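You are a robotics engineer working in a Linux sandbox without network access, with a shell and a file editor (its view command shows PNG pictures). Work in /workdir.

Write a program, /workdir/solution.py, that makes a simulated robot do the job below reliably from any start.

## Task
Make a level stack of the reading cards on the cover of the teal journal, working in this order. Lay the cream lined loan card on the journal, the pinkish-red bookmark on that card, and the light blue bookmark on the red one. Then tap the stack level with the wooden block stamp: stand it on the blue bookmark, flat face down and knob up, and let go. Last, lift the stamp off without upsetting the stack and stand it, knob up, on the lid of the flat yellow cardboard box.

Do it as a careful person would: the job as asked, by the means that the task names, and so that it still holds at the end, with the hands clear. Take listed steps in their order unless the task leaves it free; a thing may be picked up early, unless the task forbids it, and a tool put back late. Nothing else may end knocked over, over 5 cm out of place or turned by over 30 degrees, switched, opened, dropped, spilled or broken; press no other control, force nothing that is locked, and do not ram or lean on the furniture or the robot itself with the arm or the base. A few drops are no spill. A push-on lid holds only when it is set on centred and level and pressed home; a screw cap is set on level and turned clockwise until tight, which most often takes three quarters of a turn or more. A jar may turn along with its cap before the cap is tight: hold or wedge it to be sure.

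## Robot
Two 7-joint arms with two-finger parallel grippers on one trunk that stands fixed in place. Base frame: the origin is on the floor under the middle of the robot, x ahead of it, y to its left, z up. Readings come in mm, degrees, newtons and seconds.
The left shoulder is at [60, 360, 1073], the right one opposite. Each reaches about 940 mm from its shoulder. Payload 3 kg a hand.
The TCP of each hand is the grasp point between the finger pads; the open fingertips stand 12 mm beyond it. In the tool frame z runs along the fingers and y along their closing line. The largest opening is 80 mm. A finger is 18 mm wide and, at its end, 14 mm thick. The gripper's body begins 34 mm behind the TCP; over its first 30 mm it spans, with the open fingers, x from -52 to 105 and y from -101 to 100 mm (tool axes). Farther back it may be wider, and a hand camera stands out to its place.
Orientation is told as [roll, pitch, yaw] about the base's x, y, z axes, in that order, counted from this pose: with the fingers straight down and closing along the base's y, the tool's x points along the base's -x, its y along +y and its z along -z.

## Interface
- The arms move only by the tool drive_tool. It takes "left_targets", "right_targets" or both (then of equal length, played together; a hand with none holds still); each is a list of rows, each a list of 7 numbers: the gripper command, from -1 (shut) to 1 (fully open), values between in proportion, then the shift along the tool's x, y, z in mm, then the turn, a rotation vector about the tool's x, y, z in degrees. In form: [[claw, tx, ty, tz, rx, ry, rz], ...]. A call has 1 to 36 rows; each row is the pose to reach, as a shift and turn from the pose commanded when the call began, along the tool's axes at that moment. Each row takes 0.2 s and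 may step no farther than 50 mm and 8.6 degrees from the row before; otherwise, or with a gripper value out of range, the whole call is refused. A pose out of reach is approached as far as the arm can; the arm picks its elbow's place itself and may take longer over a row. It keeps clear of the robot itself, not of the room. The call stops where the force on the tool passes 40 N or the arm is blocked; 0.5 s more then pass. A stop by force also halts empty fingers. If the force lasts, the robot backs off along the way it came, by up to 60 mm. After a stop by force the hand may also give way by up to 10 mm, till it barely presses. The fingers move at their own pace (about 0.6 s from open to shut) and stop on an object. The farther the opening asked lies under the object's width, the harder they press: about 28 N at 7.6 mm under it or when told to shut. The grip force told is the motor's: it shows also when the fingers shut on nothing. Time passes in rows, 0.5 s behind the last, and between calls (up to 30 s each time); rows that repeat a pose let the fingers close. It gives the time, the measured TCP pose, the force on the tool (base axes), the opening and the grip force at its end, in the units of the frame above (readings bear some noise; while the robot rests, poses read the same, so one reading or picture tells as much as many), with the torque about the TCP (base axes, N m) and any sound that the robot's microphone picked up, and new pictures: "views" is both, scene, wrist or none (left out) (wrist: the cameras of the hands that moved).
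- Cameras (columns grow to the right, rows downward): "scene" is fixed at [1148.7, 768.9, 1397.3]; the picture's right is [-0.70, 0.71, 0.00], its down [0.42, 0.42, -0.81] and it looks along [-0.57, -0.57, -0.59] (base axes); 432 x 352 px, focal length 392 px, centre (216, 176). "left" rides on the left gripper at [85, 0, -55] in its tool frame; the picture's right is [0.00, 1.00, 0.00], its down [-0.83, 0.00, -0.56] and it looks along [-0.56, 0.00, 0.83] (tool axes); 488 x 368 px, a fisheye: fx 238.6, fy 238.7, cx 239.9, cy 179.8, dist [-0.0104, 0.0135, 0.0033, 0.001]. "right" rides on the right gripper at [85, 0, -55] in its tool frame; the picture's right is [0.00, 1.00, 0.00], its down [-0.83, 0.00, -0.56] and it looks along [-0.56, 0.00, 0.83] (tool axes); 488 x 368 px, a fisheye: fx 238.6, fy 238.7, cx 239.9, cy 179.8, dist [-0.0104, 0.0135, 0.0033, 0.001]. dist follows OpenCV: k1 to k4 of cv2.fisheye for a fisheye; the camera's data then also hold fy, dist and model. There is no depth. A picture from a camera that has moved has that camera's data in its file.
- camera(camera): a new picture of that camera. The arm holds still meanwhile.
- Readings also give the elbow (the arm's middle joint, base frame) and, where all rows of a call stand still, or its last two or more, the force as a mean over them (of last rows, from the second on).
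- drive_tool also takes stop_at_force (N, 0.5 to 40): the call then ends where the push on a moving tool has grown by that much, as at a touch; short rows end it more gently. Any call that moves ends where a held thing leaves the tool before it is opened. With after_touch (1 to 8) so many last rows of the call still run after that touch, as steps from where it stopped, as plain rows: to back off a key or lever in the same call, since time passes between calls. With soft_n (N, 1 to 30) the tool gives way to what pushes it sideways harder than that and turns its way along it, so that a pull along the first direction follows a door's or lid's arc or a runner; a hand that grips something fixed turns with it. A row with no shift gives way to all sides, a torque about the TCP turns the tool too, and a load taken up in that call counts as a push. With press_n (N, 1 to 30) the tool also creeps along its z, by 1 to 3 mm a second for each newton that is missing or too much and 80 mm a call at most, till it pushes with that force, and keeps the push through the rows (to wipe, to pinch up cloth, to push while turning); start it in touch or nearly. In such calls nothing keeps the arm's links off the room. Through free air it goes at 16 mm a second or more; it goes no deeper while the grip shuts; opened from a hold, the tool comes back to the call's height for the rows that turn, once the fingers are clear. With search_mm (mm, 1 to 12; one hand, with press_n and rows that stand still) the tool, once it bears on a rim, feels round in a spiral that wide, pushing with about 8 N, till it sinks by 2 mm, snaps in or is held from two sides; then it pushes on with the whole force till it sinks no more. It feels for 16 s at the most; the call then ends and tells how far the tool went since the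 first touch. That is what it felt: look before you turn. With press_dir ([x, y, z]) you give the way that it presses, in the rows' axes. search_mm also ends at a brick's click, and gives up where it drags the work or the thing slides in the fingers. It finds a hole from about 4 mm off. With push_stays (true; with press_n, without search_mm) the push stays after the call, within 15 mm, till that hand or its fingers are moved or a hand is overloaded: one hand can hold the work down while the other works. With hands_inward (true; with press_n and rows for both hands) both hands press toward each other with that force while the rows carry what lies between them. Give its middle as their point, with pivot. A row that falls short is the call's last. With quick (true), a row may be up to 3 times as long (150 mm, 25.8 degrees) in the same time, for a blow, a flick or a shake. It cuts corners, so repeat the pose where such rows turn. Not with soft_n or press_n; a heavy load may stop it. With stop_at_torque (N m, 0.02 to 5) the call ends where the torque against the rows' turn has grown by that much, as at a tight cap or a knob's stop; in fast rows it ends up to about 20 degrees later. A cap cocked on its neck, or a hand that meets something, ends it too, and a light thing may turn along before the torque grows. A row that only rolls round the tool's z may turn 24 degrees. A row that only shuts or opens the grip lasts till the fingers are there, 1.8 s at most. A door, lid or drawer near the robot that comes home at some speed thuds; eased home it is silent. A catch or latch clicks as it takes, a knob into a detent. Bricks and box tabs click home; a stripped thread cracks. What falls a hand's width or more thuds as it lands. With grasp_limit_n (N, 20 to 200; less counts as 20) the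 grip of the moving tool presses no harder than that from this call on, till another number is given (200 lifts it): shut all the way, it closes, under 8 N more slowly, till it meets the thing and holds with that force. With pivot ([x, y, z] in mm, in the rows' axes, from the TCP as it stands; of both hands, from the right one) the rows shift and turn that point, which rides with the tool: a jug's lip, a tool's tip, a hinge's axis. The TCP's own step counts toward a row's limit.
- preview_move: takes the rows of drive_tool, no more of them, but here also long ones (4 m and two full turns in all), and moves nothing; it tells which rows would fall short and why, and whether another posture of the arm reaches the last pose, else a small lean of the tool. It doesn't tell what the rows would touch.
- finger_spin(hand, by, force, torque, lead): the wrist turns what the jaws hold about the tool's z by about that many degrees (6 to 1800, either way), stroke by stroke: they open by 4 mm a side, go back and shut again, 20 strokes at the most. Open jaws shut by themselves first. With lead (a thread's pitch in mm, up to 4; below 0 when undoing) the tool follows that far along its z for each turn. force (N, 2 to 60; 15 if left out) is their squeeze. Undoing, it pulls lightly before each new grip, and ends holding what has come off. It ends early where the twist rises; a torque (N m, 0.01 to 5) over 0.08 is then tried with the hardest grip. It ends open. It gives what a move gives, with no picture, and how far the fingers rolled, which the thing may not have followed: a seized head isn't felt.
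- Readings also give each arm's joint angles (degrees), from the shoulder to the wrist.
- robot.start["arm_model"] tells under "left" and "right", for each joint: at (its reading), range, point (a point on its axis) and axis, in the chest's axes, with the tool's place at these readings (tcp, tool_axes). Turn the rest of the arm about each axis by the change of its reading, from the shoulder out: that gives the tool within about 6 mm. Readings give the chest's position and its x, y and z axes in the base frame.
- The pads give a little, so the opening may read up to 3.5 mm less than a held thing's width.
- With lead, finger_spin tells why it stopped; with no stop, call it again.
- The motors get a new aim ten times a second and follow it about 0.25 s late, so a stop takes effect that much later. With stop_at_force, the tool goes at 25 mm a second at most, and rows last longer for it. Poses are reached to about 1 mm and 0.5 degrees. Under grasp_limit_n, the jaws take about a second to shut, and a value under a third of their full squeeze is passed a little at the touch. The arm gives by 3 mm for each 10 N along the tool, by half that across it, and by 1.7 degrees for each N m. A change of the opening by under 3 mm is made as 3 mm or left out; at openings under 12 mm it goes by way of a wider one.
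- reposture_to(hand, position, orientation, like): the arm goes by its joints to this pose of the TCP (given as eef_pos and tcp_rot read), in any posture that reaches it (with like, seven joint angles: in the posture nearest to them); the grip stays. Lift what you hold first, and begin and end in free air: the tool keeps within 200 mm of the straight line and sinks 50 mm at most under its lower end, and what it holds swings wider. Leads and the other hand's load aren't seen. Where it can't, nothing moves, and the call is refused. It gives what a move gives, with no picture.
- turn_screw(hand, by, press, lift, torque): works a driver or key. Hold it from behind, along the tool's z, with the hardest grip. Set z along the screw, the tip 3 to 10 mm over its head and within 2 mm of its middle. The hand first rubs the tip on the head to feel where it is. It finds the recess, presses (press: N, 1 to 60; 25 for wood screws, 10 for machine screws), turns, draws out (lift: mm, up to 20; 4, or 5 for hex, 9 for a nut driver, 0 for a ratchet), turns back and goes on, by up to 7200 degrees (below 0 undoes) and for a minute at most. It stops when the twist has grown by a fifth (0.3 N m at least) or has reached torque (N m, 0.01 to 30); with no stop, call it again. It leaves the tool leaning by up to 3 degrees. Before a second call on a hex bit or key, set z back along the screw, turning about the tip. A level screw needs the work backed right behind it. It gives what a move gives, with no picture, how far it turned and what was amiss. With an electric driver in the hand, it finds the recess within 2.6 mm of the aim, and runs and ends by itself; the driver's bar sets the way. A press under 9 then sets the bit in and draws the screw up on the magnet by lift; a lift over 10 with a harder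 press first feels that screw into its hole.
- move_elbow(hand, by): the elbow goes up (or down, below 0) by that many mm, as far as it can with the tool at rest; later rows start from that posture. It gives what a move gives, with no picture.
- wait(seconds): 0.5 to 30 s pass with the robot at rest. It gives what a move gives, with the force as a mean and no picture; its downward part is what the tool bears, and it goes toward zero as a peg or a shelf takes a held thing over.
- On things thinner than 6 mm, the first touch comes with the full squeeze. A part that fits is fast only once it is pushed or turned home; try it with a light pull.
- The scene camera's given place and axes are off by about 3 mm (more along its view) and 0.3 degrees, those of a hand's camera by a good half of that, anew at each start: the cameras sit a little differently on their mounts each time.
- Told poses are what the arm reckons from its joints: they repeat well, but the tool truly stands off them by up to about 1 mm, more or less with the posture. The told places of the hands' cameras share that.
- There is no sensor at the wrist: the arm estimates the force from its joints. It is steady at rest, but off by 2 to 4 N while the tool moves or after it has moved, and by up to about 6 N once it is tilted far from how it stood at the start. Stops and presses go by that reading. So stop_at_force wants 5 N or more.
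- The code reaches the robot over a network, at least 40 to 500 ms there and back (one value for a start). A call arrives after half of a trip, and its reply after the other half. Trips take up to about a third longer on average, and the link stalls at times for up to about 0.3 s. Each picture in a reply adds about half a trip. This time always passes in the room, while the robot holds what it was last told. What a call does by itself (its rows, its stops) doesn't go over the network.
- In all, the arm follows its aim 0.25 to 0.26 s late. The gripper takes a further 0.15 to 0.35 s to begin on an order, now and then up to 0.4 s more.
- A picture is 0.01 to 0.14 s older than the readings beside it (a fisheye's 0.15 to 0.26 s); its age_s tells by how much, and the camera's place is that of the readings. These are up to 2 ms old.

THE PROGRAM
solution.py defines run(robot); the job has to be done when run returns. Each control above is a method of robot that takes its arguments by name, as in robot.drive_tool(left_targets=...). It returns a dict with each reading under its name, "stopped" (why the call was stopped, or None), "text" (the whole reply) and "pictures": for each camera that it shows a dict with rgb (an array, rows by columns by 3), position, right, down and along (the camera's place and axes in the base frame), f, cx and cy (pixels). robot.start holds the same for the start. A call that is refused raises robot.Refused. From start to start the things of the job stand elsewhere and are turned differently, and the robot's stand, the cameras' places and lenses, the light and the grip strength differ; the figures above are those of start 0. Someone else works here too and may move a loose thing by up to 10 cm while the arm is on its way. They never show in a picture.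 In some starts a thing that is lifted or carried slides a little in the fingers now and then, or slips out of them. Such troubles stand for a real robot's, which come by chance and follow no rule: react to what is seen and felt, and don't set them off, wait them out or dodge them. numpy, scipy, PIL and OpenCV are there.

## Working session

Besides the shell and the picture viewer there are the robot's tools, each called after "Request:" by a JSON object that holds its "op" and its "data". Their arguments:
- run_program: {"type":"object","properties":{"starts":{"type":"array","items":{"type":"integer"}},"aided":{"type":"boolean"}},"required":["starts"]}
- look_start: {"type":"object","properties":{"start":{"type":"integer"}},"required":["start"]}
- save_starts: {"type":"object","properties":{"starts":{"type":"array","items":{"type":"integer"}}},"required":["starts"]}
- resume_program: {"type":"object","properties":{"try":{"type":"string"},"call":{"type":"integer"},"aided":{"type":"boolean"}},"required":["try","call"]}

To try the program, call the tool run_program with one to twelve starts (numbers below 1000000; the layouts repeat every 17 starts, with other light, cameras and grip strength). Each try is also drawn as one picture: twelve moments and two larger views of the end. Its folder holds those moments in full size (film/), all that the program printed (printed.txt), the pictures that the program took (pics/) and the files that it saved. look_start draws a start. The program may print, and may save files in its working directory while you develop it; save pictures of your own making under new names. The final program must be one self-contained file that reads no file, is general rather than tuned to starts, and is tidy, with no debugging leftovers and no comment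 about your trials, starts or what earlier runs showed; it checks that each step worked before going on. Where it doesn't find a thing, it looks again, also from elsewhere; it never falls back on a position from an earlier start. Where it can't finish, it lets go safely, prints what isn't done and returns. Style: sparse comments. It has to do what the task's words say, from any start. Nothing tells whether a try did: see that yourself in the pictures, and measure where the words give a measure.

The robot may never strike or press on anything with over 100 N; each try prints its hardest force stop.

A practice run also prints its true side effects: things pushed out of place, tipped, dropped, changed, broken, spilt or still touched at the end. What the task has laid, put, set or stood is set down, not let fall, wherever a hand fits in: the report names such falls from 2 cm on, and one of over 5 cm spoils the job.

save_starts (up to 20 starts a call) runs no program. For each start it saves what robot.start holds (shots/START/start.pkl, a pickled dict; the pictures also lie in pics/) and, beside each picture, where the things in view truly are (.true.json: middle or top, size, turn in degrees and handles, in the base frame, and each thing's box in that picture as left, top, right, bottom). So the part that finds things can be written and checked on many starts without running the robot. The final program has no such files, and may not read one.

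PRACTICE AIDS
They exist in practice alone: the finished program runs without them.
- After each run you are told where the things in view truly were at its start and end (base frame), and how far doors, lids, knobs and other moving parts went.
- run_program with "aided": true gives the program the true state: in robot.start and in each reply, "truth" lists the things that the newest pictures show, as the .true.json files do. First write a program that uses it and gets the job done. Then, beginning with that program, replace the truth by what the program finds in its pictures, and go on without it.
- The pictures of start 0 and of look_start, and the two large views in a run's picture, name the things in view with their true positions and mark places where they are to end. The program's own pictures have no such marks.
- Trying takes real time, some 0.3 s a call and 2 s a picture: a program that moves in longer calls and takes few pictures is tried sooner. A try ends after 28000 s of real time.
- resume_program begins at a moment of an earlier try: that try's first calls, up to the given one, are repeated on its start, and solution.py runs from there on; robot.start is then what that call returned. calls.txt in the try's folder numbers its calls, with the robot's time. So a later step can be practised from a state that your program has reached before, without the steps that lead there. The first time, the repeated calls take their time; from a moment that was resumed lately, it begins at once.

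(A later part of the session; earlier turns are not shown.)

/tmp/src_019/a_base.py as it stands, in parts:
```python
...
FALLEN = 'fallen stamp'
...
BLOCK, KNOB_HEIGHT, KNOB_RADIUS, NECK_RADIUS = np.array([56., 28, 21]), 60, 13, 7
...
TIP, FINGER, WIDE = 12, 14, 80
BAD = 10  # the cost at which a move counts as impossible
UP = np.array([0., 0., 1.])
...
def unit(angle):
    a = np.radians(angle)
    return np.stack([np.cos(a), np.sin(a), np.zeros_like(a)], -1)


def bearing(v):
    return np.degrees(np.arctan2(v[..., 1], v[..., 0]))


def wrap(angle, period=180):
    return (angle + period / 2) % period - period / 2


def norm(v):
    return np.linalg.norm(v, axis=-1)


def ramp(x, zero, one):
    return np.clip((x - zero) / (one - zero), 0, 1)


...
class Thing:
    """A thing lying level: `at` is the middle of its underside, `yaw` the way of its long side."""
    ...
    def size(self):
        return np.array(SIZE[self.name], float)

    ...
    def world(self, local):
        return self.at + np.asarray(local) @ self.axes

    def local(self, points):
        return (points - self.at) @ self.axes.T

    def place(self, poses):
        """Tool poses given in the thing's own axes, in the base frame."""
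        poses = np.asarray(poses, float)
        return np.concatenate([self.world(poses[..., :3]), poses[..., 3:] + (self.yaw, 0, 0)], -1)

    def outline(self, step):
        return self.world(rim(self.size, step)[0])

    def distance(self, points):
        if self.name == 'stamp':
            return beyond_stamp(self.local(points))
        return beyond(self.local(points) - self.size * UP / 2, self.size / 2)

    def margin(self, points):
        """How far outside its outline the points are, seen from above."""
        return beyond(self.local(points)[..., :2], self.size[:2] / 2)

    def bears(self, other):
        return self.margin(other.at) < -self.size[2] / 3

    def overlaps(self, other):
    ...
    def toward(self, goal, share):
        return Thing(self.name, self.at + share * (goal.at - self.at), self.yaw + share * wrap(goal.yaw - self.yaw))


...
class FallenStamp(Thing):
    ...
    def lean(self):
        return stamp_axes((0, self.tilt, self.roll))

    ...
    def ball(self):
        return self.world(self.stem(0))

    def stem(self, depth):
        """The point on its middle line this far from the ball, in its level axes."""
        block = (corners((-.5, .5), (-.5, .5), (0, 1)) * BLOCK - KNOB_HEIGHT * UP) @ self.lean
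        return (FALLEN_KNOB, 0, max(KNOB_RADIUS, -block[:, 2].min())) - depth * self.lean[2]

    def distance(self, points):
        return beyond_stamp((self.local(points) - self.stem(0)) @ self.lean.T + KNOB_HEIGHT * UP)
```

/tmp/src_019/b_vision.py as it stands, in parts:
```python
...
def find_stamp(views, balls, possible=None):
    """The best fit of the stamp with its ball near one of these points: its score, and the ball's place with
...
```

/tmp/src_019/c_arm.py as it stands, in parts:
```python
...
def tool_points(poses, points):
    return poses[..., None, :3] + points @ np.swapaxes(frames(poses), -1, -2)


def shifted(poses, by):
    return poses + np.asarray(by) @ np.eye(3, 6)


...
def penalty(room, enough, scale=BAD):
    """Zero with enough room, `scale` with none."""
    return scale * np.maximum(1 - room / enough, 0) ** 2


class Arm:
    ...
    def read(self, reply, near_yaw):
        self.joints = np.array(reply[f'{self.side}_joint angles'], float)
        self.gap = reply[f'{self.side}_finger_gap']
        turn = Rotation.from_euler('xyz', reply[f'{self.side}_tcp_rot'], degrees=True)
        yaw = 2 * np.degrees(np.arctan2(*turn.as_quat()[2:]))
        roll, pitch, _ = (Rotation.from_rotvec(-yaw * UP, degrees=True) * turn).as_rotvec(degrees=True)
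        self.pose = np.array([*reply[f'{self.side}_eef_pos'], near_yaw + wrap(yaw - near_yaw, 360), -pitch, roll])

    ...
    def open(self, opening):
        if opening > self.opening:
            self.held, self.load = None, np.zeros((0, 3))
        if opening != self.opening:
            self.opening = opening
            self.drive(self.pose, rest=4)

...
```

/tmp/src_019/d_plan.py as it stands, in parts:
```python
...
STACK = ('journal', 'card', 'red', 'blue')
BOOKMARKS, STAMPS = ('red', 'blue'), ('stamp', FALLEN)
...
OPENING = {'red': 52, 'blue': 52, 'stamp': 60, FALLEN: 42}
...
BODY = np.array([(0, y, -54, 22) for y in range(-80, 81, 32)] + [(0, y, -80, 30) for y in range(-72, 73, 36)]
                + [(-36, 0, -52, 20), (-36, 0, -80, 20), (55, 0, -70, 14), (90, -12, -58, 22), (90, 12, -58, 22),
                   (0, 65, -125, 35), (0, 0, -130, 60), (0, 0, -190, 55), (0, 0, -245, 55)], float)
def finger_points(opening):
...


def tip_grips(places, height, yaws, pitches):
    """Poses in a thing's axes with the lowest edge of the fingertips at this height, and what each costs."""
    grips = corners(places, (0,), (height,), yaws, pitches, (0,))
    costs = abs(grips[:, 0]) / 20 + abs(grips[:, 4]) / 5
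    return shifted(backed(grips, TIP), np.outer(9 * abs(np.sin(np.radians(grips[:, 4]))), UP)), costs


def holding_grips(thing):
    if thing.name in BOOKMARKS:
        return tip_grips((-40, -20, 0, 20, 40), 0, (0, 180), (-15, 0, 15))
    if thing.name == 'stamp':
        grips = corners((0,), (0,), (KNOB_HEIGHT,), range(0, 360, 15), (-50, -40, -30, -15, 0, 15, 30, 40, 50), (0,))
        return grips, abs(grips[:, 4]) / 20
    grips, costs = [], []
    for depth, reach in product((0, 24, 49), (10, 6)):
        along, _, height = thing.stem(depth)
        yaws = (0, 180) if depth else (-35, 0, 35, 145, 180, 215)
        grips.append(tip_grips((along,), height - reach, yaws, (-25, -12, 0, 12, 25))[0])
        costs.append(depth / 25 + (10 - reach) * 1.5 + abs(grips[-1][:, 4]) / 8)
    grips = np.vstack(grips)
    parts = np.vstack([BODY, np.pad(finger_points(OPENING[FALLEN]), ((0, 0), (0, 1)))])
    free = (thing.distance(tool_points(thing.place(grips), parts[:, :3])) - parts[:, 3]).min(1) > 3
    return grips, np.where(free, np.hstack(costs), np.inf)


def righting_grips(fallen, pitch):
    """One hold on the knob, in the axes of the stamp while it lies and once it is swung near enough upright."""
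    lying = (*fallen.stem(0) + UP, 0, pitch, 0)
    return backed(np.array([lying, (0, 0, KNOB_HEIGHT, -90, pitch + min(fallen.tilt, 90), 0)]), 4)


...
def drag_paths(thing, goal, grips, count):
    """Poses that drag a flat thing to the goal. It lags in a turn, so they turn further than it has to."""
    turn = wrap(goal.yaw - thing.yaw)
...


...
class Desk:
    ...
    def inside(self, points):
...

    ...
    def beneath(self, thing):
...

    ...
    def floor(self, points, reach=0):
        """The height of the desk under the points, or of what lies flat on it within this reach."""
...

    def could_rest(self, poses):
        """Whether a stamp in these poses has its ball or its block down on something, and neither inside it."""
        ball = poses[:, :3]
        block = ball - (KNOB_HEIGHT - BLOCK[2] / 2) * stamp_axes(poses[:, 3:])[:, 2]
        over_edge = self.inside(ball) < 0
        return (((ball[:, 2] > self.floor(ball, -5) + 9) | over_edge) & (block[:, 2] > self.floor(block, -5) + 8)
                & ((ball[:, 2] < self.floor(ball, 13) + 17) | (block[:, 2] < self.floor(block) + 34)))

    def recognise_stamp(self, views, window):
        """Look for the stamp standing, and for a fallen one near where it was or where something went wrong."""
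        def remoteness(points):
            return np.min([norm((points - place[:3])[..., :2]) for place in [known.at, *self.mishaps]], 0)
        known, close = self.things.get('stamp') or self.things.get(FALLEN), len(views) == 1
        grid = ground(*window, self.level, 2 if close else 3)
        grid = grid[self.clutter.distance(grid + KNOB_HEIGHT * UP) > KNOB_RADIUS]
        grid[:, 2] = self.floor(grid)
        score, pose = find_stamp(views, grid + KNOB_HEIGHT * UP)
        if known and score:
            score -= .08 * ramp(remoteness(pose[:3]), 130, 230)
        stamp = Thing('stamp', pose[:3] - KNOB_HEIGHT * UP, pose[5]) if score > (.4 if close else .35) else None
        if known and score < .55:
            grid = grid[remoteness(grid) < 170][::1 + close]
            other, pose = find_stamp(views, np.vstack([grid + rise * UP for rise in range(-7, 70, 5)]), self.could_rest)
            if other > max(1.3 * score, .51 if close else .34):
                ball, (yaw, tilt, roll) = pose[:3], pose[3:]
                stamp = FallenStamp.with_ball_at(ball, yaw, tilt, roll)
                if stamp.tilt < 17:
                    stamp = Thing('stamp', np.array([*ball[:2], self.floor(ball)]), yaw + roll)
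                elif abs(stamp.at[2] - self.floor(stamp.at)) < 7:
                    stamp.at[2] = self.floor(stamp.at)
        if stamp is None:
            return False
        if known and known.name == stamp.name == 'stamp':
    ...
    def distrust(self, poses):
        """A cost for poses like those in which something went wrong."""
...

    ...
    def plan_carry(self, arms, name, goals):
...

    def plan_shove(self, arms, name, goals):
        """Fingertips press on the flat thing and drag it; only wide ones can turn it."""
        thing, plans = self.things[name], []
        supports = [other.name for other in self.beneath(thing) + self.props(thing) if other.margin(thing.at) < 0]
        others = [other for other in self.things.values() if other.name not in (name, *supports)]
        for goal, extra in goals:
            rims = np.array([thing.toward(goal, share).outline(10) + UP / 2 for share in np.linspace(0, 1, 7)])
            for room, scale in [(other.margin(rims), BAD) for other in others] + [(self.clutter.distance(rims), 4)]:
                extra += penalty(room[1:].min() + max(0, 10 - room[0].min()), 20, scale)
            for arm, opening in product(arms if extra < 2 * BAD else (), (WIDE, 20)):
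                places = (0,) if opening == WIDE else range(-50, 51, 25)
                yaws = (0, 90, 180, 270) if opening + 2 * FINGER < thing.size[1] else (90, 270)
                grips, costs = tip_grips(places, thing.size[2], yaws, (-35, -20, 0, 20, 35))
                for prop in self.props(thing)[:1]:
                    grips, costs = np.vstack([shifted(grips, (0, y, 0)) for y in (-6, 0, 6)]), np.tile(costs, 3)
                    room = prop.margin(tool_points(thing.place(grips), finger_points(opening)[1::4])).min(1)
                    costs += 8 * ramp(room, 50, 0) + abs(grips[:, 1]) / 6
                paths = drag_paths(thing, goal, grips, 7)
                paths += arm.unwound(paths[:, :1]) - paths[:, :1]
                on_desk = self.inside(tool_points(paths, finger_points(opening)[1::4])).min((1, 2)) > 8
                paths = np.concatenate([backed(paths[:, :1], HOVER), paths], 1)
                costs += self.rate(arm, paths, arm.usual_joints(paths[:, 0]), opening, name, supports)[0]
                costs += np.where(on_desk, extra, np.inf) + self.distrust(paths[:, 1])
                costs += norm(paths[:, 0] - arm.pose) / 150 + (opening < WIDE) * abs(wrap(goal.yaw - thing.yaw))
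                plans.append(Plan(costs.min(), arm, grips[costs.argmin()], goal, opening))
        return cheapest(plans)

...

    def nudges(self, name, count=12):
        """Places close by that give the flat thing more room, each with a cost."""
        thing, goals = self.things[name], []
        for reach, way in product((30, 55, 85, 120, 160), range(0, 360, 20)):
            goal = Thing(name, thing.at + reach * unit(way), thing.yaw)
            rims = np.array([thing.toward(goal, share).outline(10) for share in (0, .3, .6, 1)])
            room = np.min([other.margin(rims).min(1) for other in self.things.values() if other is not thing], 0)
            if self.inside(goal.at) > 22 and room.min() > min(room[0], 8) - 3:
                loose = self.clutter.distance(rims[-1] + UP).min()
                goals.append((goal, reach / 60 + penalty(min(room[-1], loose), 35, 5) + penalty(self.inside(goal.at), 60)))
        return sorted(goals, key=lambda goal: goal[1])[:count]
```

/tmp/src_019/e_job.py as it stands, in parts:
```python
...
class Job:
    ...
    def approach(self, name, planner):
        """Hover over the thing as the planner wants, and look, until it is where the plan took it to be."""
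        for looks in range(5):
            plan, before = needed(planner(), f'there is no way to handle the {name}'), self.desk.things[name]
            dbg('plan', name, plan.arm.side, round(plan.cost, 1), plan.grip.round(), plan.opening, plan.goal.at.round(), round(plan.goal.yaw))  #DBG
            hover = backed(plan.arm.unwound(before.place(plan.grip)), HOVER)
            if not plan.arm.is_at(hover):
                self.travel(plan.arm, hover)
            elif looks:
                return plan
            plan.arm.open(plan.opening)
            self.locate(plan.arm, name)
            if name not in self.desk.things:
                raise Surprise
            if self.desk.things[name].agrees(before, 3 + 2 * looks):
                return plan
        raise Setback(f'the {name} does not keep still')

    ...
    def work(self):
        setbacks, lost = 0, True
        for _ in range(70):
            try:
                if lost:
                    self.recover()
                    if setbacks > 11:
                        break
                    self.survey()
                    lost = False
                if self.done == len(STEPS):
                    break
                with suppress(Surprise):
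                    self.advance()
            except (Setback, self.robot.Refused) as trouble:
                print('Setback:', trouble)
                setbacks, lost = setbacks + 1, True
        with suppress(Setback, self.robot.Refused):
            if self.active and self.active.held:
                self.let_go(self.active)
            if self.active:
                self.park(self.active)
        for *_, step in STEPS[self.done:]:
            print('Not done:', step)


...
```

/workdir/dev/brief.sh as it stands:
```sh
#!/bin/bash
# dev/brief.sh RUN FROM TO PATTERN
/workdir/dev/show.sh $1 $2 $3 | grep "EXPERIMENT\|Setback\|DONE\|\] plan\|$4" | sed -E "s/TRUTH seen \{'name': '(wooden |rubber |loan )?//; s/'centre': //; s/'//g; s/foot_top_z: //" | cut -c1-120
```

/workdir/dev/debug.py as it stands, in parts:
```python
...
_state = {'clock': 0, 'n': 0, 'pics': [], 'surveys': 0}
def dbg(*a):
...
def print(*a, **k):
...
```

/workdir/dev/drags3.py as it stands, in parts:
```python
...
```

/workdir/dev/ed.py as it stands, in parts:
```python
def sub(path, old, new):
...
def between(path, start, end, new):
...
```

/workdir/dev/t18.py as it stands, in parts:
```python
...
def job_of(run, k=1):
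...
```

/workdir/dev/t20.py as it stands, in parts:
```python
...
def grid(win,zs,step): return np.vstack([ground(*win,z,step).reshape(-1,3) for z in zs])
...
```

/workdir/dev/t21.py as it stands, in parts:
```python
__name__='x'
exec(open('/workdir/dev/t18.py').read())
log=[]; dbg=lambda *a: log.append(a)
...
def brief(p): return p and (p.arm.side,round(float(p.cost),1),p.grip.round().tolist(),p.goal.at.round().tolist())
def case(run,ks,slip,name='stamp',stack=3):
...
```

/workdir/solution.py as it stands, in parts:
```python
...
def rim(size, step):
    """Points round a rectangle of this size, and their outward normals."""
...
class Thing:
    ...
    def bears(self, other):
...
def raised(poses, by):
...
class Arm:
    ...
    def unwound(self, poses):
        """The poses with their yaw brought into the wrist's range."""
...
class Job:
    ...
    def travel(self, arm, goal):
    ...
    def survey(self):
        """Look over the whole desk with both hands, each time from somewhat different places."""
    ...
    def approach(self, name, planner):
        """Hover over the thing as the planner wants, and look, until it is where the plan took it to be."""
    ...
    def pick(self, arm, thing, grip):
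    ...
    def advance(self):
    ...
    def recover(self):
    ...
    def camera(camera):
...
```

```bash
cd /workdir && cat > /tmp/e.py <<'E'
import sys; sys.path.insert(0,'/workdir/dev')
from ed import *
between('d_plan.py', "    def plan_shove(self", "        thing, plans = self.things[name], []\n        supports = [other.name for other in self.beneath(thing) + self.props", '''    def shoving_grips(self, thing, goal, opening):
        """Fingertips on top of the flat thing, or better behind its edge where that is high enough."""
        places = (0,) if opening == WIDE else range(-50, 51, 25)
        yaws = (0, 90, 180, 270) if opening + 2 * FINGER < thing.size[1] else (90, 270)
        grips, costs = tip_grips(places, thing.size[2], yaws, (-35, -20, 0, 20, 35))
        props, way = self.props(thing), bearing(thing.local(goal.at))
        for prop in props:
            # Pressed near the rim that it leans on, it would tip up on edge.
            costs += 10 * ramp(prop.margin(fingertips(thing.place(grips), opening)).min(1), 50, 0)
        if thing.name in BOOKMARKS and not self.beneath(thing) and abs(wrap(way, 90)) + abs(goal.yaw - thing.yaw) < 8:
            behind = -unit(way).round() * (thing.size / 2 + (opening / 2 + FINGER + 12, 13, 0))
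            grips = np.vstack([grips, shifted(tip_grips((0,), 0, yaws, (0,))[0], behind)])
            costs = np.append(costs + 5, np.zeros(len(yaws)))
        offsets = (-12, -6, 0, 6, 12) if props else (0,)
        return np.vstack([shifted(grips, (0, y, 0)) for y in offsets]), np.hstack([costs + (y / 7) ** 2 for y in offsets])

    def plan_shove(self, arms, name, goals):
        """Fingertips drag or push the flat thing; only wide ones can turn it."""
''')
between('d_plan.py', "                places = (0,) if opening == WIDE else range(-50, 51, 25)\n                yaws", "                paths = drag_paths(thing, goal, grips, 7)", "                grips, costs = self.shoving_grips(thing, goal, opening)\n")
sub('d_plan.py', "self.inside(tool_points(paths, finger_points(opening)[1::4]))", "self.inside(fingertips(paths, opening))")
sub('d_plan.py', "def tip_grips(places", '''def fingertips(poses, opening):
    return tool_points(poses, finger_points(opening)[1::4])


def tip_grips(places''')
between('d_plan.py', "    def nudges(self", "        return sorted(goals, key=lambda goal: goal[1])[:count]", '''    def nudges(self, name, count=16):
        """Places close by that give the flat thing more room, each with a cost."""
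        thing, goals = self.things[name], []
        for reach, way in product((30, 55, 85, 120, 170), range(0, 360, 18)):
            goal = Thing(name, thing.world(reach * unit(way)), thing.yaw)
            rims = np.array([thing.toward(goal, share).outline(10) for share in (0, .3, .6, 1)])
            room = np.min([other.margin(rims).min(1) for other in self.things.values() if other is not thing], 0)
            if self.inside(goal.at) > 22 and room.min() > min(room[0], 8) - 5:
                loose = self.clutter.distance(rims[-1] + UP).min()
                effort = reach / 60 + 5 * (name in BOOKMARKS and way % 90 > 0)
                goals.append((goal, effort + penalty(min(room[-1], loose), 35, 5) + penalty(self.inside(goal.at), 60)))
''')
between('d_plan.py', "    grips, costs = [], []\n    for depth, reach in product((0, 24, 49)", "def righting_grips", '''    # Where to hold a fallen stamp: ball, neck, block and the block's ends; how turned, how deep, at what cost.
    holds = [(thing.stem(0), (-35, 0, 35), (10, 6), 0), (thing.stem(24), (0,), (10, 6), 1), (thing.stem(49), (0,), (10, -7), 2)]
    holds += [(thing.stem(49) + side * thing.lean[0], (90,), (6, -7), 3) for side in (-26, 26)]
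    grips, costs = [], []
    for point, yaws, reaches, cost in holds:
        for reach, extra in zip(reaches, (0, 6)):
            if thing.distance(thing.world(point - (reach - 5) * UP)) < 0:
                grips.append(shifted(tip_grips((0,), -reach, np.ravel([yaws, np.add(yaws, 180)]), (-25, -12, 0, 12, 25))[0], point))
                costs.append(cost + extra + abs(grips[-1][:, 4]) / 8)
    grips = np.vstack(grips)
    parts = np.vstack([BODY, np.pad(finger_points(OPENING[FALLEN]), ((0, 0), (0, 1)))])
    free = (thing.distance(tool_points(thing.place(grips), parts[:, :3])) - parts[:, 3]).min(1) > 3
    return grips, np.where(free, np.hstack(costs), np.inf)


''')
sub('a_base.py', "        return self.margin(other.at) < -self.size[2] / 3\n", "        return self.margin(other.at) < (8 if self.size[2] < 5 else -self.size[2] / 3)\n")
sub('e_job.py', "            if name not in self.desk.things:\n", "            if name not in self.desk.things or abs(self.desk.things[name].at[2] - before.at[2]) > 12:\n")
sub('e_job.py', "for _ in range(70):", "for _ in range(120):")
sub('e_job.py', "setbacks > 11", "setbacks > 17")
sub('d_plan.py', """                & ((ball[:, 2] < self.floor(ball, 13) + 17) | (block[:, 2] < self.floor(block) + 34)))
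""", """                & ((ball[:, 2] < self.floor(ball, 13) + 17) | (block[:, 2] < self.floor(block) + 34))
                & (self.inside(block) > -10))
""")
sub('d_plan.py', "        score, pose = find_stamp(views, grid + KNOB_HEIGHT * UP)\n", "        score, pose = find_stamp(views, grid[self.inside(grid) > 0] + KNOB_HEIGHT * UP)\n")
sub('d_plan.py', """            if other > max(1.3 * score, .51 if close else .34):
""", """            confirms = other and known.name == FALLEN and norm(pose[:3] - known.ball) < 12
            if other > max(1.3 * score, .51 - .1 * confirms if close else .3):
""")
E
python3 /tmp/e.py; cat > dev/t24.py <<'E'
import sys; sys.argv=sys.argv[:1]
exec(open('/workdir/dev/t21.py').read())
case('019_start6',[3],(800,150)); case('019_start6',[7],(740,140))
case('019_start13',[4],(600,100))
case('017_start80',[4],(660,60))
case('018_start5',[5],(600,140))
for run,at,yaw in (('019_start13',(685.6,144.9),95.7),('019_start8',(629.3,255.7),4.),('019_start8',(630,246),4.),('018_start14',(642.5,149.8),58.9)):
    job=job_of(run); d=job.desk
    for i in range(1,3): d.things[STACK[i]]=Thing(STACK[i],d.things[STACK[i-1]].top,d.things['journal'].yaw)
    d.things['blue']=Thing('blue',np.array([*at,760.]),yaw); t0=time.time()
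    print(run,at,brief(p:=d.plan_shove(job.arms,'blue',d.nudges('blue'))),p.opening,'%.0fs'%(time.time()-t0))
E
OMP_NUM_THREADS=1 python3 dev/t24.py 2>&1 | cut -c1-220
```

```text
019_start6 3 True True 10s
    stamp 0.26 [558 112 820   0   0  90] | fallen stamp 0.51 [802 223 771 105  90  91]
    right ('left', 13.3, [26.0, 0.0, 19.0, 0.0, -38.0, 0.0], [802.0, 223.0, 780.0]) carry ('left', 11.2, [19.0, 3.0, 19.0, 145.0, -25.0, 0.0], [753.0, 247.0, 760.0])
019_start6 7 True True 19s
    stamp 0.19 [ 919 -360  820    0    0    8] | fallen stamp 0.53 [690 112 774 264  96  93]
    right None carry ('left', 10.7, [-25.0, -26.0, 23.0, 90.0, 0.0, 0.0], [635.0, 183.0, 760.0])
019_start13 4 True True 18s
    stamp 0.23 [504 132 820   0   0 103] | fallen stamp 0.42 [570  76 774 204 114  87]
    right None carry ('left', 9.0, [24.0, 0.0, 15.0, 35.0, 0.0, 0.0], [605.0, 5.0, 760.0])
017_start80 4 True True 23s
    stamp 0.22 [595 650 820   0   0  84] | fallen stamp 0.56 [674  65 792  43  73  92]
    right ('left', 14.7, [26.0, 0.0, 36.0, 0.0, -36.0, 0.0], [674.0, 65.0, 804.0]) carry ('right', 22.2, [-23.0, -28.0, 37.0, 90.0, 12.0, 0.0], [628.0, -34.0, 760.0])
018_start5 5 True True 15s
    stamp 0.25 [ 950 -381  820    0    0    8] | fallen stamp 0.4 [754 252 772  62  95  85]
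    right ('left', 21.7, [26.0, 0.0, 17.0, 0.0, -38.0, 0.0], [754.0, 252.0, 780.0]) carry ('left', 8.6, [-0.0, -0.0, 17.0, 0.0, 0.0, 0.0], [716.0, 210.0, 760.0])
019_start13 (685.6, 144.9) ('left', 26.1, [50.0, -12.0, 15.0, 270.0, 0.0, 0.0], [728.0, 218.0, 760.0]) 20 6s
019_start8 (629.3, 255.7) ('left', 14.9, [106.0, 6.0, 12.0, 270.0, 0.0, 0.0], [599.0, 254.0, 760.0]) 20 6s
019_start8 (630, 246) ('left', 21.9, [0.0, 12.0, 15.0, 270.0, 0.0, 0.0], [626.0, 301.0, 760.0]) 20 6s
018_start14 (642.5, 149.8) ('left', 12.1, [-50.0, 0.0, 15.0, 270.0, 0.0, 0.0], [679.0, 108.0, 760.0]) 20 7s
```

```bash
cd /workdir && cat > /tmp/e.py <<'E'
import sys; sys.path.insert(0,'/workdir/dev')
from ed import *
between('d_plan.py', "            room = np.min([other.margin(rims).min(1) for other", "        return sorted(goals, key=lambda goal: goal[1])[:count]", '''            room = np.min([other.margin(rims) for other in self.things.values() if other is not thing], 0)
            if self.inside(goal.at) > 22 and room.min() > min(room[0].min(), 8) - 5:
                cramped = penalty(np.minimum(room[-1], self.clutter.distance(rims[-1] + UP)), 35)
                effort = reach / 80 + 5 * (name in BOOKMARKS and way % 90 > 0)
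                goals.append((goal, effort + cramped.mean() + cramped.max() / 4 + penalty(self.inside(goal.at), 60)))
''')
E
python3 /tmp/e.py; cat > dev/t24.py <<'E'
import sys; sys.argv=sys.argv[:1]
exec(open('/workdir/dev/t21.py').read())
for run,at,yaw,st in (('019_start13',(685.6,144.9),95.7,(576,-27)),('019_start8',(629.3,255.7),4.,0),('019_start8',(630,246),4.,0),('018_start14',(642.5,149.8),58.9,0)):
    job=job_of(run); d=job.desk
    if st: d.things['stamp'].at[:2]=st
    for i in range(1,3): d.things[STACK[i]]=Thing(STACK[i],d.things[STACK[i-1]].top,d.things['journal'].yaw)
    d.things['blue']=Thing('blue',np.array([*at,760.]),yaw); t0=time.time()
    print(run,at,brief(p:=d.plan_shove(job.arms,'blue',d.nudges('blue'))),p.opening,'%.0fs'%(time.time()-t0))
E
OMP_NUM_THREADS=1 python3 dev/t24.py 2>&1 | cut -c1-220
```

```text
019_start13 (685.6, 144.9) ('left', 14.3, [136.0, -12.0, 12.0, 270.0, 0.0, 0.0], [698.0, 25.0, 760.0]) 80 7s
019_start8 (629.3, 255.7) ('left', 15.0, [106.0, 6.0, 12.0, 270.0, 0.0, 0.0], [574.0, 252.0, 760.0]) 20 6s
019_start8 (630, 246) ('left', 21.7, [0.0, 12.0, 15.0, 270.0, 0.0, 0.0], [626.0, 301.0, 760.0]) 20 6s
018_start14 (642.5, 149.8) ('left', 11.9, [-50.0, 0.0, 15.0, 270.0, 0.0, 0.0], [679.0, 108.0, 760.0]) 20 6s
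```

```bash
cd /workdir && cat > /tmp/e.py <<'E'
import sys; sys.path.insert(0,'/workdir/dev')
from ed import *
sub('d_plan.py', "costs += 10 * ramp(prop.margin(", "costs += 16 * ramp(prop.margin(")
sub('d_plan.py', "offsets = (-12, -6, 0, 6, 12) if props else (0,)", "offsets = range(-12, 13, 4) if props else (0,)")
sub('d_plan.py', """        thing, plans = self.things[name], []
        supports = [other.name for other in self.beneath(thing) + self.props(thing) if other.margin(thing.at) < 0]
""", """        thing, plans = self.things[name], []
        props = self.props(thing)
        supports = [other.name for other in self.beneath(thing) + props]
""")
sub('d_plan.py', "        others = [other for other in self.things.values() if other.name not in (name, *supports)]\n",
 "        others = [other for other in self.things.values() if other.name not in (name, *supports)]\n")
sub('d_plan.py', """                on_desk = self.inside(fingertips(paths, opening)).min((1, 2)) > 8
""", """                tips = fingertips(paths, opening)
                costs += np.where(self.inside(tips).min((1, 2)) > 8, extra, np.inf) + self.distrust(paths[:, 0])
                costs += sum(penalty(prop.margin(tips).min((1, 2)).clip(0), 6, 2 * BAD) for prop in props)
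""")
sub('d_plan.py', "                costs += np.where(on_desk, extra, np.inf) + self.distrust(paths[:, 1])\n", "")
E
python3 /tmp/e.py; OMP_NUM_THREADS=1 python3 dev/t24.py 2>&1 | cut -c1-220; sed -n '/def shoving_grips/,/return cheapest/p' src/d_plan.py
```

```text
019_start13 (685.6, 144.9) ('left', 8.3, [136.0, -8.0, 12.0, 270.0, 0.0, 0.0], [698.0, 25.0, 760.0]) 80 9s
019_start8 (629.3, 255.7) ('left', 11.7, [106.0, 0.0, 12.0, 270.0, 0.0, 0.0], [574.0, 252.0, 760.0]) 20 8s
019_start8 (630, 246) ('left', 24.4, [0.0, 4.0, 15.0, 270.0, 0.0, 0.0], [626.0, 301.0, 760.0]) 20 8s
018_start14 (642.5, 149.8) ('left', 6.6, [0.0, 35.0, 12.0, 270.0, 0.0, 0.0], [690.0, 121.0, 760.0]) 20 9s
    def shoving_grips(self, thing, goal, opening):
        """Fingertips on top of the flat thing, or better behind its edge where that is high enough."""
        places = (0,) if opening == WIDE else range(-50, 51, 25)
        yaws = (0, 90, 180, 270) if opening + 2 * FINGER < thing.size[1] else (90, 270)
        grips, costs = tip_grips(places, thing.size[2], yaws, (-35, -20, 0, 20, 35))
        props, way = self.props(thing), bearing(thing.local(goal.at))
        for prop in props:
            # Pressed near the rim that it leans on, it would tip up on edge.
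            costs += 16 * ramp(prop.margin(fingertips(thing.place(grips), opening)).min(1), 50, 0)
        if thing.name in BOOKMARKS and not self.beneath(thing) and abs(wrap(way, 90)) + abs(goal.yaw - thing.yaw) < 8:
            behind = -unit(way).round() * (thing.size / 2 + (opening / 2 + FINGER + 12, 13, 0))
            grips = np.vstack([grips, shifted(tip_grips((0,), 0, yaws, (0,))[0], behind)])
            costs = np.append(costs + 5, np.zeros(len(yaws)))
        offsets = range(-12, 13, 4) if props else (0,)
        return np.vstack([shifted(grips, (0, y, 0)) for y in offsets]), np.hstack([costs + (y / 7) ** 2 for y in offsets])

    def plan_shove(self, arms, name, goals):
        """Fingertips drag or push the flat thing; only wide ones can turn it."""
        thing, plans = self.things[name], []
        props = self.props(thing)
        supports = [other.name for other in self.beneath(thing) + props]
        others = [other for other in self.things.values() if other.name not in (name, *supports)]
        for goal, extra in goals:
            rims = np.array([thing.toward(goal, share).outline(10) + UP / 2 for share in np.linspace(0, 1, 7)])
            for room, scale in [(other.margin(rims), BAD) for other in others] + [(self.clutter.distance(rims), 4)]:
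                extra += penalty(room[1:].min() + max(0, 10 - room[0].min()), 20, scale)
            for arm, opening in product(arms if extra < 2 * BAD else (), (WIDE, 20)):
                grips, costs = self.shoving_grips(thing, goal, opening)
                paths = drag_paths(thing, goal, grips, 7)
                paths += arm.unwound(paths[:, :1]) - paths[:, :1]
                tips = fingertips(paths, opening)
                costs += np.where(self.inside(tips).min((1, 2)) > 8, extra, np.inf) + self.distrust(paths[:, 0])
                costs += sum(penalty(prop.margin(tips).min((1, 2)).clip(0), 6, 2 * BAD) for prop in props)
                paths = np.concatenate([backed(paths[:, :1], HOVER), paths], 1)
                costs += self.rate(arm, paths, arm.usual_joints(paths[:, 0]), opening, name, supports)[0]
                costs += norm(paths[:, 0] - arm.pose) / 150 + (opening < WIDE) * abs(wrap(goal.yaw - thing.yaw))
                plans.append(Plan(costs.min(), arm, grips[costs.argmin()], goal, opening))
        return cheapest(plans)
```

```bash
cd /workdir && cat > /tmp/e.py <<'E'
import sys; sys.path.insert(0,'/workdir/dev')
from ed import *
sub('d_plan.py', """        props = self.props(thing)
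        supports = [other.name for other in self.beneath(thing) + props]
        others = [other for other in self.things.values() if other.name not in (name, *supports)]
""", """        props, supports = self.props(thing), [other.name for other in self.beneath(thing)]
        others = [other for other in self.things.values() if other.name not in (name, *supports)]
        supports += [prop.name for prop in props]
""")
sub('d_plan.py', "5 * (name in BOOKMARKS and way % 90 > 0)", "12 * (name in BOOKMARKS and way % 90 > 0)")
E
python3 /tmp/e.py; OMP_NUM_THREADS=1 python3 dev/t24.py 2>&1 | cut -c1-220
cat > dev/exp_lean.py <<'E'

def run(robot):
    global STEPS
    job = Job(robot)
    def truth(tag):
        for t in robot.camera(camera='scene')['truth']:
            if 'bookmark' in t['name'] and norm(np.array(t['centre'][:2]) - job.desk.things['blue'].at[:2]) > 15: dbg('TRUTH', tag, t['centre'], t['yaw'], 'tilt', t['tilt'], t['foot_top_z'])
        _state['n'] += 1
    rng = np.random.default_rng(int(np.asarray(robot.start['pictures']['left']['rgb']).sum()) % 100000)
    job.survey()
    desk = job.desk
    STEPS = (('red', 'journal', 'x'),)
    for cycle in range(4):
        try:
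            j = desk.things['journal']
            for _ in range(200):
                p, n = rim(j.size, 10); i = rng.integers(len(p)); yaw = j.yaw + bearing(n[i]) + rng.choice((90, -90)) + rng.normal(0, 12)
                goal = Thing('red', j.world(p[i] + n[i] * rng.uniform(1, 14)) + 18 * UP, yaw)
                o = goal.outline(8) - 17 * UP
                if desk.room(o, 'red', 'journal').min() > 15 and desk.inside(o).min() > 15 and desk.clutter.distance(o).min() > 15 and desk.plan_carry(job.arms, 'red', [(goal, 0)]): break
            plan = job.approach('red', lambda: desk.plan_carry(job.arms, 'red', [(goal, 0)]))
            arm = plan.arm
            job.pick(arm, desk.things['red'], plan.grip)
            job.travel(arm, raised(arm.unwound(goal.place(arm.grip)), 8))
            arm.open(50)
            arm.slips.append(arm.pose[:2])
        except (Setback, Surprise) as e:
            print('EXPERIMENT', e); job.recover(); job.survey(); continue
        job.done = job.moves = 0; job.corrections = [0]
        lost, setbacks = True, 0
        for _ in range(9):
            try:
                if lost:
                    job.recover(); truth('dropped')
                    if setbacks > 1: break
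                    job.survey(); lost = False
                if job.done: break
                with suppress(Surprise): job.advance()
                truth('after')
            except (Setback, robot.Refused) as e:
                print('Setback', e); lost = True; setbacks += 1
        print('cycle', cycle, 'done', job.done)
        if lost: return
E
cat src/*.py dev/debug.py dev/exp_lean.py > solution.py && python3 -m py_compile solution.py; rm -rf __pycache__
```

```text
019_start13 (685.6, 144.9) ('left', 10.8, [136.0, -8.0, 12.0, 270.0, 0.0, 0.0], [698.0, 25.0, 760.0]) 80 9s
019_start8 (629.3, 255.7) ('left', 14.2, [106.0, 0.0, 12.0, 270.0, 0.0, 0.0], [574.0, 252.0, 760.0]) 20 8s
019_start8 (630, 246) ('left', 19.2, [106.0, 4.0, 12.0, 270.0, 0.0, 0.0], [575.0, 242.0, 760.0]) 20 7s
018_start14 (642.5, 149.8) ('left', 6.7, [0.0, 35.0, 12.0, 270.0, 0.0, 0.0], [690.0, 121.0, 760.0]) 20 8s
```

Request:
{"op": "run_program", "data": {"starts": [0,3,8,10,13], "aided": true}}

```text
start 0: the program ran to its end; ended at 794 s after 336 calls; force stops 0; side effects: none; picture: runs/020_start0/film.png
truly, at the start (base frame, mm): loan card middle [584.0, 507.0, 760.0], turned 117.0 degrees; hand-bound journal middle [674.0, 190.0, 769.0], turned -137.0 degrees; wooden bookmark middle [663.0, -33.0, 761.0], turned 132.0 degrees; wooden bookmark middle [623.0, -285.0, 761.0], turned -65.0 degrees; rubber stamp middle [871.0, 451.0, 796.0], turned 42.0 degrees; book plate box middle [787.0, -142.0, 771.0], turned 3.0 degrees; tag embosser lever middle [941.0, -147.0, 979.0], turned to -0.0 degrees (shut 0.0, open 70.0); press-on nail set middle [817.0, 343.0, 771.0], turned -84.0 degrees
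truly, at the end (base frame, mm): loan card middle [584.0, 507.0, 760.0], turned 117.0 degrees; hand-bound journal middle [664.0, 275.0, 769.0], turned -136.0 degrees; wooden bookmark middle [664.0, 270.0, 779.0], turned 133.0 degrees; wooden bookmark middle [623.0, -285.0, 761.0], turned -65.0 degrees; rubber stamp middle [871.0, 451.0, 796.0], turned 42.0 degrees; book plate box middle [787.0, -142.0, 771.0], turned 3.0 degrees; press-on nail set middle [817.0, 343.0, 771.0], turned -84.0 degrees; press-on nail set middle [862.0, 348.0, 771.0], turned -80.0 degrees; press-on nail set middle [907.0, 352.0, 771.0], turned -76.0 degrees; badge press ram middle [972.0, 108.0, 853.0], slid to -0.0 (shut -1.0, open 34.0); badge press die slide middle [965.0, 107.0, 787.0], slid to 0.0 (shut 0.0, open 65.0); badge middle [864.0, -24.0, 763.0], turned -84.0 degrees; badge press lever middle [950.0, 106.0, 1064.0], turned to -0.0 degrees (shut 0.0, open 70.0); badge middle [932.0, -17.0, 763.0], turned -75.0 degrees; nail lamp 60 second button middle [974.0, 485.0, 852.0], slid to -0.0 (shut 0.0, open 3.0); ink pad middle [1093.0, 301.0, 768.0], turned -84.0 degrees
truly, parts that move: tag embosser lever turns from 0 (shut) to 70 (open) degrees: -0 at the start, -0 to -0 on the way, -0 at the end; badge press lever turns from 0 (shut) to 70 (open) degrees: -0 at the start, -0 to -0 on the way, -0 at the end; badge press ram slides from -1 (shut) to 34 (open) mm: -0 at the start, -0 to -0 on the way, -0 at the end; badge press die slide slides from 0 (shut) to 65 (open) mm: 0 at the start, 0 to 0 on the way, 0 at the end; nail lamp 60 second button slides from 0 (shut) to 3 (open) mm: -0 at the start, -0 to -0 on the way, -0 at the end; nail lamp 30 second button slides from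 0 (shut) to 3 (open) mm: -0 at the start, -0 to -0 on the way, -0 at the end; nail lamp tray slides from 0 (shut) to 120 (open) mm: 0 at the start, 0 to 0 on the way, 0 at the end; tag embosser ram slides from -1 (shut) to 30 (open) mm: -0 at the start, -0 to -0 on the way, -0 at the end
cycle 0 done 1
cycle 1 done 1
cycle 2 done 1
cycle 3 done 1

start 3: the program ran to its end; ended at 378 s after 177 calls; force stops 0; side effects: none; picture: runs/020_start3/film.png
truly, at the start (base frame, mm): loan card middle [698.0, 347.0, 760.0], turned 164.0 degrees; hand-bound journal middle [680.0, -44.0, 769.0], turned 172.0 degrees; wooden bookmark middle [560.0, 49.0, 761.0], turned 94.0 degrees; wooden bookmark middle [658.0, -194.0, 761.0], turned 117.0 degrees; rubber stamp middle [871.0, 282.0, 796.0], turned -151.0 degrees; book plate box middle [664.0, -464.0, 771.0], turned 124.0 degrees; tag embosser lever middle [856.0, -319.0, 979.0], turned to -0.0 degrees (shut 0.0, open 70.0); badge middle [804.0, -184.0, 763.0], turned -96.0 degrees; tag embosser ram middle [871.0, -321.0, 824.0], slid to -0.0 (shut -1.0, open 30.0); press-on nail set middle [830.0, 186.0, 771.0], turned -96.0 degrees; leather tag middle [802.0, -410.0, 762.0], turned -96.0 degrees; badge middle [872.0, -190.0, 763.0], turned -87.0 degrees; press-on nail set middle [875.0, 181.0, 771.0], turned -92.0 degrees; badge press lever middle [914.0, -74.0, 1064.0], turned to -0.0 degrees (shut 0.0, open 70.0); press-on nail set middle [919.0, 177.0, 771.0], turned -88.0 degrees; leather tag middle [897.0, -419.0, 762.0], turned -91.0 degrees
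truly, at the end (base frame, mm): loan card middle [698.0, 347.0, 760.0], turned 164.0 degrees; hand-bound journal middle [680.0, -44.0, 769.0], turned 172.0 degrees; wooden bookmark middle [675.0, -29.0, 779.0], turned 100.0 degrees; wooden bookmark middle [658.0, -194.0, 761.0], turned 117.0 degrees; rubber stamp middle [871.0, 282.0, 796.0], turned -151.0 degrees; book plate box middle [664.0, -464.0, 771.0], turned 124.0 degrees
truly, parts that move: tag embosser lever turns from 0 (shut) to 70 (open) degrees: -0 at the start, -0 to -0 on the way, -0 at the end; tag embosser ram slides from -1 (shut) to 30 (open) mm: -0 at the start, -0 to -0 on the way, -0 at the end; badge press lever turns from 0 (shut) to 70 (open) degrees: -0 at the start, -0 to -0 on the way, -0 at the end; badge press ram slides from -1 (shut) to 34 (open) mm: -0 at the start, -0 to -0 on the way, -0 at the end; badge press die slide slides from 0 (shut) to 65 (open) mm: 0 at the start, 0 to 0 on the way, 0 at the end; nail lamp 60 second button slides from 0 (shut) to 3 (open) mm: -0 at the start, -0 to -0 on the way, -0 at the end; nail lamp 30 second button slides from 0 (shut) to 3 (open) mm: -0 at the start, -0 to -0 on the way, -0 at the end; book press hand wheel turns from 0 (shut) to 1080 (open) degrees: 0 at the start, 0 to 0 on the way, 0 at the end
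EXPERIMENT the fingers met something beside the red
Setback not found: red
Setback the red slipped from the fingers
cycle 1 done 0

start 8: the program ran to its end; ended at 786 s after 328 calls; force stops 0; side effects: none; picture: runs/020_start8/film.png
truly, at the start (base frame, mm): loan card middle [612.0, 364.0, 760.0], turned -21.0 degrees; hand-bound journal middle [661.0, 181.0, 769.0], turned -86.0 degrees; wooden bookmark middle [677.0, -33.0, 761.0], turned -60.0 degrees; wooden bookmark middle [680.0, -164.0, 761.0], turned -164.0 degrees; rubber stamp middle [815.0, 91.0, 796.0], turned -103.0 degrees; book plate box middle [723.0, -297.0, 771.0], turned -149.0 degrees; tag embosser lever middle [873.0, -217.0, 979.0], turned to -0.0 degrees (shut 0.0, open 70.0); press-on nail set middle [809.0, 284.0, 771.0], turned -91.0 degrees; leather tag middle [826.0, -311.0, 762.0], turned -91.0 degrees; press-on nail set middle [854.0, 283.0, 771.0], turned -87.0 degrees; tag embosser ram middle [888.0, -218.0, 824.0], slid to -0.0 (shut -1.0, open 30.0); press-on nail set middle [899.0, 282.0, 771.0], turned -83.0 degrees; badge press lever middle [912.0, 32.0, 1064.0], turned to -0.0 degrees (shut 0.0, open 70.0); badge middle [811.0, -86.0, 763.0], turned -91.0 degrees; leather tag middle [921.0, -313.0, 762.0], turned -86.0 degrees; nail lamp 60 second button middle [982.0, 405.0, 852.0], slid to -0.0 (shut 0.0, open 3.0)
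truly, at the end (base frame, mm): loan card middle [612.0, 364.0, 760.0], turned -21.0 degrees; hand-bound journal middle [618.0, 100.0, 769.0], turned -85.0 degrees; wooden bookmark middle [617.0, 100.0, 779.0], turned 6.0 degrees; wooden bookmark middle [680.0, -164.0, 761.0], turned -164.0 degrees; rubber stamp middle [815.0, 91.0, 796.0], turned -103.0 degrees; book plate box middle [723.0, -297.0, 771.0], turned -149.0 degrees; press-on nail set middle [809.0, 284.0, 771.0], turned -91.0 degrees; badge middle [811.0, -86.0, 763.0], turned -91.0 degrees; press-on nail set middle [854.0, 283.0, 771.0], turned -87.0 degrees; badge press ram middle [934.0, 31.0, 853.0], slid to -0.0 (shut -1.0, open 34.0); badge press die slide middle [927.0, 31.0, 787.0], slid to 0.0 (shut 0.0, open 65.0); badge middle [879.0, -88.0, 763.0], turned -82.0 degrees; press-on nail set middle [899.0, 282.0, 771.0], turned -83.0 degrees; badge press lever middle [912.0, 32.0, 1064.0], turned to -0.0 degrees (shut 0.0, open 70.0); badge middle [947.0, -89.0, 763.0], turned -73.0 degrees; tag embosser ram middle [888.0, -218.0, 824.0], slid to -0.0 (shut -1.0, open 30.0)
truly, parts that move: tag embosser lever turns from 0 (shut) to 70 (open) degrees: -0 at the start, -0 to -0 on the way, -0 at the end; tag embosser ram slides from -1 (shut) to 30 (open) mm: -0 at the start, -0 to -0 on the way, -0 at the end; badge press lever turns from 0 (shut) to 70 (open) degrees: -0 at the start, -0 to -0 on the way, -0 at the end; nail lamp 60 second button slides from 0 (shut) to 3 (open) mm: -0 at the start, -0 to -0 on the way, -0 at the end; book press hand wheel turns from 0 (shut) to 1080 (open) degrees: 0 at the start, 0 to 0 on the way, 0 at the end; book press platen slides from -1 (shut)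 to 40 (open) mm: 0 at the start, 0 to 0 on the way, 0 at the end; badge press ram slides from -1 (shut) to 34 (open) mm: -0 at the start, -0 to -0 on the way, -0 at the end; badge press die slide slides from 0 (shut) to 65 (open) mm: 0 at the start, 0 to 0 on the way, 0 at the end
cycle 0 done 1
cycle 1 done 1
cycle 2 done 1
cycle 3 done 1

start 10: the program ran to its end; ended at 1004 s after 407 calls; force stops 0; side effects: none; picture: runs/020_start10/film.png
truly, at the start (base frame, mm): loan card middle [722.0, 382.0, 760.0], turned 88.0 degrees; hand-bound journal middle [615.0, 172.0, 769.0], turned 149.0 degrees; wooden bookmark middle [725.0, -33.0, 761.0], turned 148.0 degrees; wooden bookmark middle [725.0, -160.0, 761.0], turned -154.0 degrees; rubber stamp middle [824.0, 102.0, 796.0], turned 13.0 degrees; book plate box middle [665.0, -329.0, 771.0], turned -37.0 degrees; press-on nail set middle [811.0, 320.0, 771.0], turned -85.0 degrees; press-on nail set middle [856.0, 324.0, 771.0], turned -81.0 degrees; tag embosser lever middle [933.0, -171.0, 979.0], turned to -0.0 degrees (shut 0.0, open 70.0); press-on nail set middle [901.0, 328.0, 771.0], turned -77.0 degrees; badge press lever middle [943.0, 81.0, 1064.0], turned to -0.0 degrees (shut 0.0, open 70.0); leather tag middle [898.0, -270.0, 762.0], turned -85.0 degrees
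truly, at the end (base frame, mm): loan card middle [722.0, 382.0, 760.0], turned 88.0 degrees; hand-bound journal middle [610.0, 181.0, 769.0], turned 154.0 degrees; wooden bookmark middle [609.0, 181.0, 779.0], turned -117.0 degrees; wooden bookmark middle [725.0, -160.0, 761.0], turned -154.0 degrees; rubber stamp middle [824.0, 102.0, 796.0], turned 13.0 degrees; book plate box middle [665.0, -329.0, 771.0], turned -37.0 degrees; press-on nail set middle [811.0, 320.0, 771.0], turned -85.0 degrees; press-on nail set middle [856.0, 324.0, 771.0], turned -81.0 degrees; press-on nail set middle [901.0, 328.0, 771.0], turned -77.0 degrees; badge middle [856.0, -47.0, 763.0], turned -85.0 degrees; badge press ram middle [964.0, 83.0, 853.0], slid to -0.0 (shut -1.0, open 34.0); badge press die slide middle [957.0, 83.0, 787.0], slid to 0.0 (shut 0.0, open 65.0); badge middle [924.0, -41.0, 763.0], turned -76.0 degrees; badge press lever middle [943.0, 81.0, 1064.0], turned to -0.0 degrees (shut 0.0, open 70.0); badge middle [992.0, -34.0, 763.0], turned -67.0 degrees
truly, parts that move: tag embosser lever turns from 0 (shut) to 70 (open) degrees: -0 at the start, -0 to -0 on the way, -0 at the end; badge press lever turns from 0 (shut) to 70 (open) degrees: -0 at the start, -0 to -0 on the way, -0 at the end; badge press ram slides from -1 (shut) to 34 (open) mm: -0 at the start, -0 to -0 on the way, -0 at the end; badge press die slide slides from 0 (shut) to 65 (open) mm: 0 at the start, 0 to 0 on the way, 0 at the end; nail lamp 60 second button slides from 0 (shut) to 3 (open) mm: -0 at the start, -0 to -0 on the way, -0 at the end; nail lamp 30 second button slides from 0 (shut) to 3 (open) mm: -0 at the start, -0 to -0 on the way, -0 at the end; nail lamp tray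 slides from 0 (shut) to 120 (open) mm: 0 at the start, 0 to 0 on the way, 0 at the end; photo printer ribbon lid turns from 0 (shut) to 100 (open) degrees: -0 at the start, -0 to -0 on the way, -0 at the end
EXPERIMENT the red slipped from the fingers
Setback the red slipped from the fingers
cycle 1 done 1
cycle 2 done 1
cycle 3 done 1

start 13: the program ran to its end; ended at 652 s after 305 calls; force stops 0; side effects: none; picture: runs/020_start13/film.png
truly, at the start (base frame, mm): loan card middle [530.0, 473.0, 760.0], turned 144.0 degrees; hand-bound journal middle [615.0, 194.0, 769.0], turned -172.0 degrees; wooden bookmark middle [594.0, -6.0, 761.0], turned 93.0 degrees; wooden bookmark middle [750.0, -124.0, 761.0], turned -172.0 degrees; rubber stamp middle [678.0, 68.0, 796.0], turned -174.0 degrees; book plate box middle [612.0, -250.0, 771.0], turned 172.0 degrees; tag embosser lever middle [891.0, -133.0, 979.0], turned to -0.0 degrees (shut 0.0, open 70.0); press-on nail set middle [760.0, 355.0, 771.0], turned -83.0 degrees; tag embosser ram middle [907.0, -131.0, 824.0], slid to -0.0 (shut -1.0, open 30.0); leather tag middle [858.0, -232.0, 762.0], turned -83.0 degrees; badge middle [812.0, -11.0, 763.0], turned -83.0 degrees; press-on nail set middle [805.0, 361.0, 771.0], turned -79.0 degrees; badge press lever middle [896.0, 119.0, 1064.0], turned to -0.0 degrees (shut 0.0, open 70.0); press-on nail set middle [849.0, 366.0, 771.0], turned -75.0 degrees; badge middle [880.0, -3.0, 763.0], turned -74.0 degrees; leather tag middle [952.0, -221.0, 762.0], turned -78.0 degrees
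truly, at the end (base frame, mm): loan card middle [530.0, 473.0, 760.0], turned 144.0 degrees; hand-bound journal middle [612.0, 193.0, 769.0], turned -172.0 degrees; wooden bookmark middle [611.0, 193.0, 779.0], turned 99.0 degrees; wooden bookmark middle [750.0, -124.0, 761.0], turned -172.0 degrees; rubber stamp middle [678.0, 68.0, 796.0], turned -174.0 degrees; book plate box middle [612.0, -250.0, 771.0], turned 172.0 degrees; press-on nail set middle [760.0, 355.0, 771.0], turned -83.0 degrees; press-on nail set middle [805.0, 361.0, 771.0], turned -79.0 degrees; badge middle [812.0, -11.0, 763.0], turned -83.0 degrees; press-on nail set middle [849.0, 366.0, 771.0], turned -75.0 degrees; badge press ram middle [918.0, 122.0, 853.0], slid to -0.0 (shut -1.0, open 34.0); badge press die slide middle [911.0, 121.0, 787.0], slid to 0.0 (shut 0.0, open 65.0); badge middle [880.0, -3.0, 763.0], turned -74.0 degrees; badge press lever middle [896.0, 119.0, 1064.0], turned to -0.0 degrees (shut 0.0, open 70.0); badge middle [947.0, 4.0, 763.0], turned -65.0 degrees; nail lamp 60 second button middle [915.0, 499.0, 852.0], slid to -0.0 (shut 0.0, open 3.0)
truly, parts that move: tag embosser lever turns from 0 (shut) to 70 (open) degrees: -0 at the start, -0 to -0 on the way, -0 at the end; tag embosser ram slides from -1 (shut) to 30 (open) mm: -0 at the start, -0 to -0 on the way, -0 at the end; badge press lever turns from 0 (shut) to 70 (open) degrees: -0 at the start, -0 to -0 on the way, -0 at the end; badge press ram slides from -1 (shut) to 34 (open) mm: -0 at the start, -0 to -0 on the way, -0 at the end; badge press die slide slides from 0 (shut) to 65 (open) mm: 0 at the start, 0 to 0 on the way, 0 at the end; nail lamp 60 second button slides from 0 (shut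) to 3 (open) mm: -0 at the start, -0 to -0 on the way, -0 at the end; nail lamp 30 second button slides from 0 (shut) to 3 (open) mm: -0 at the start, -0 to -0 on the way, -0 at the end; book press hand wheel turns from 0 (shut) to 1080 (open) degrees: 0 at the start, 0 to 0 on the way, 0 at the end
EXPERIMENT the red slipped from the fingers
cycle 1 done 1
cycle 2 done 1
cycle 3 done 1
```

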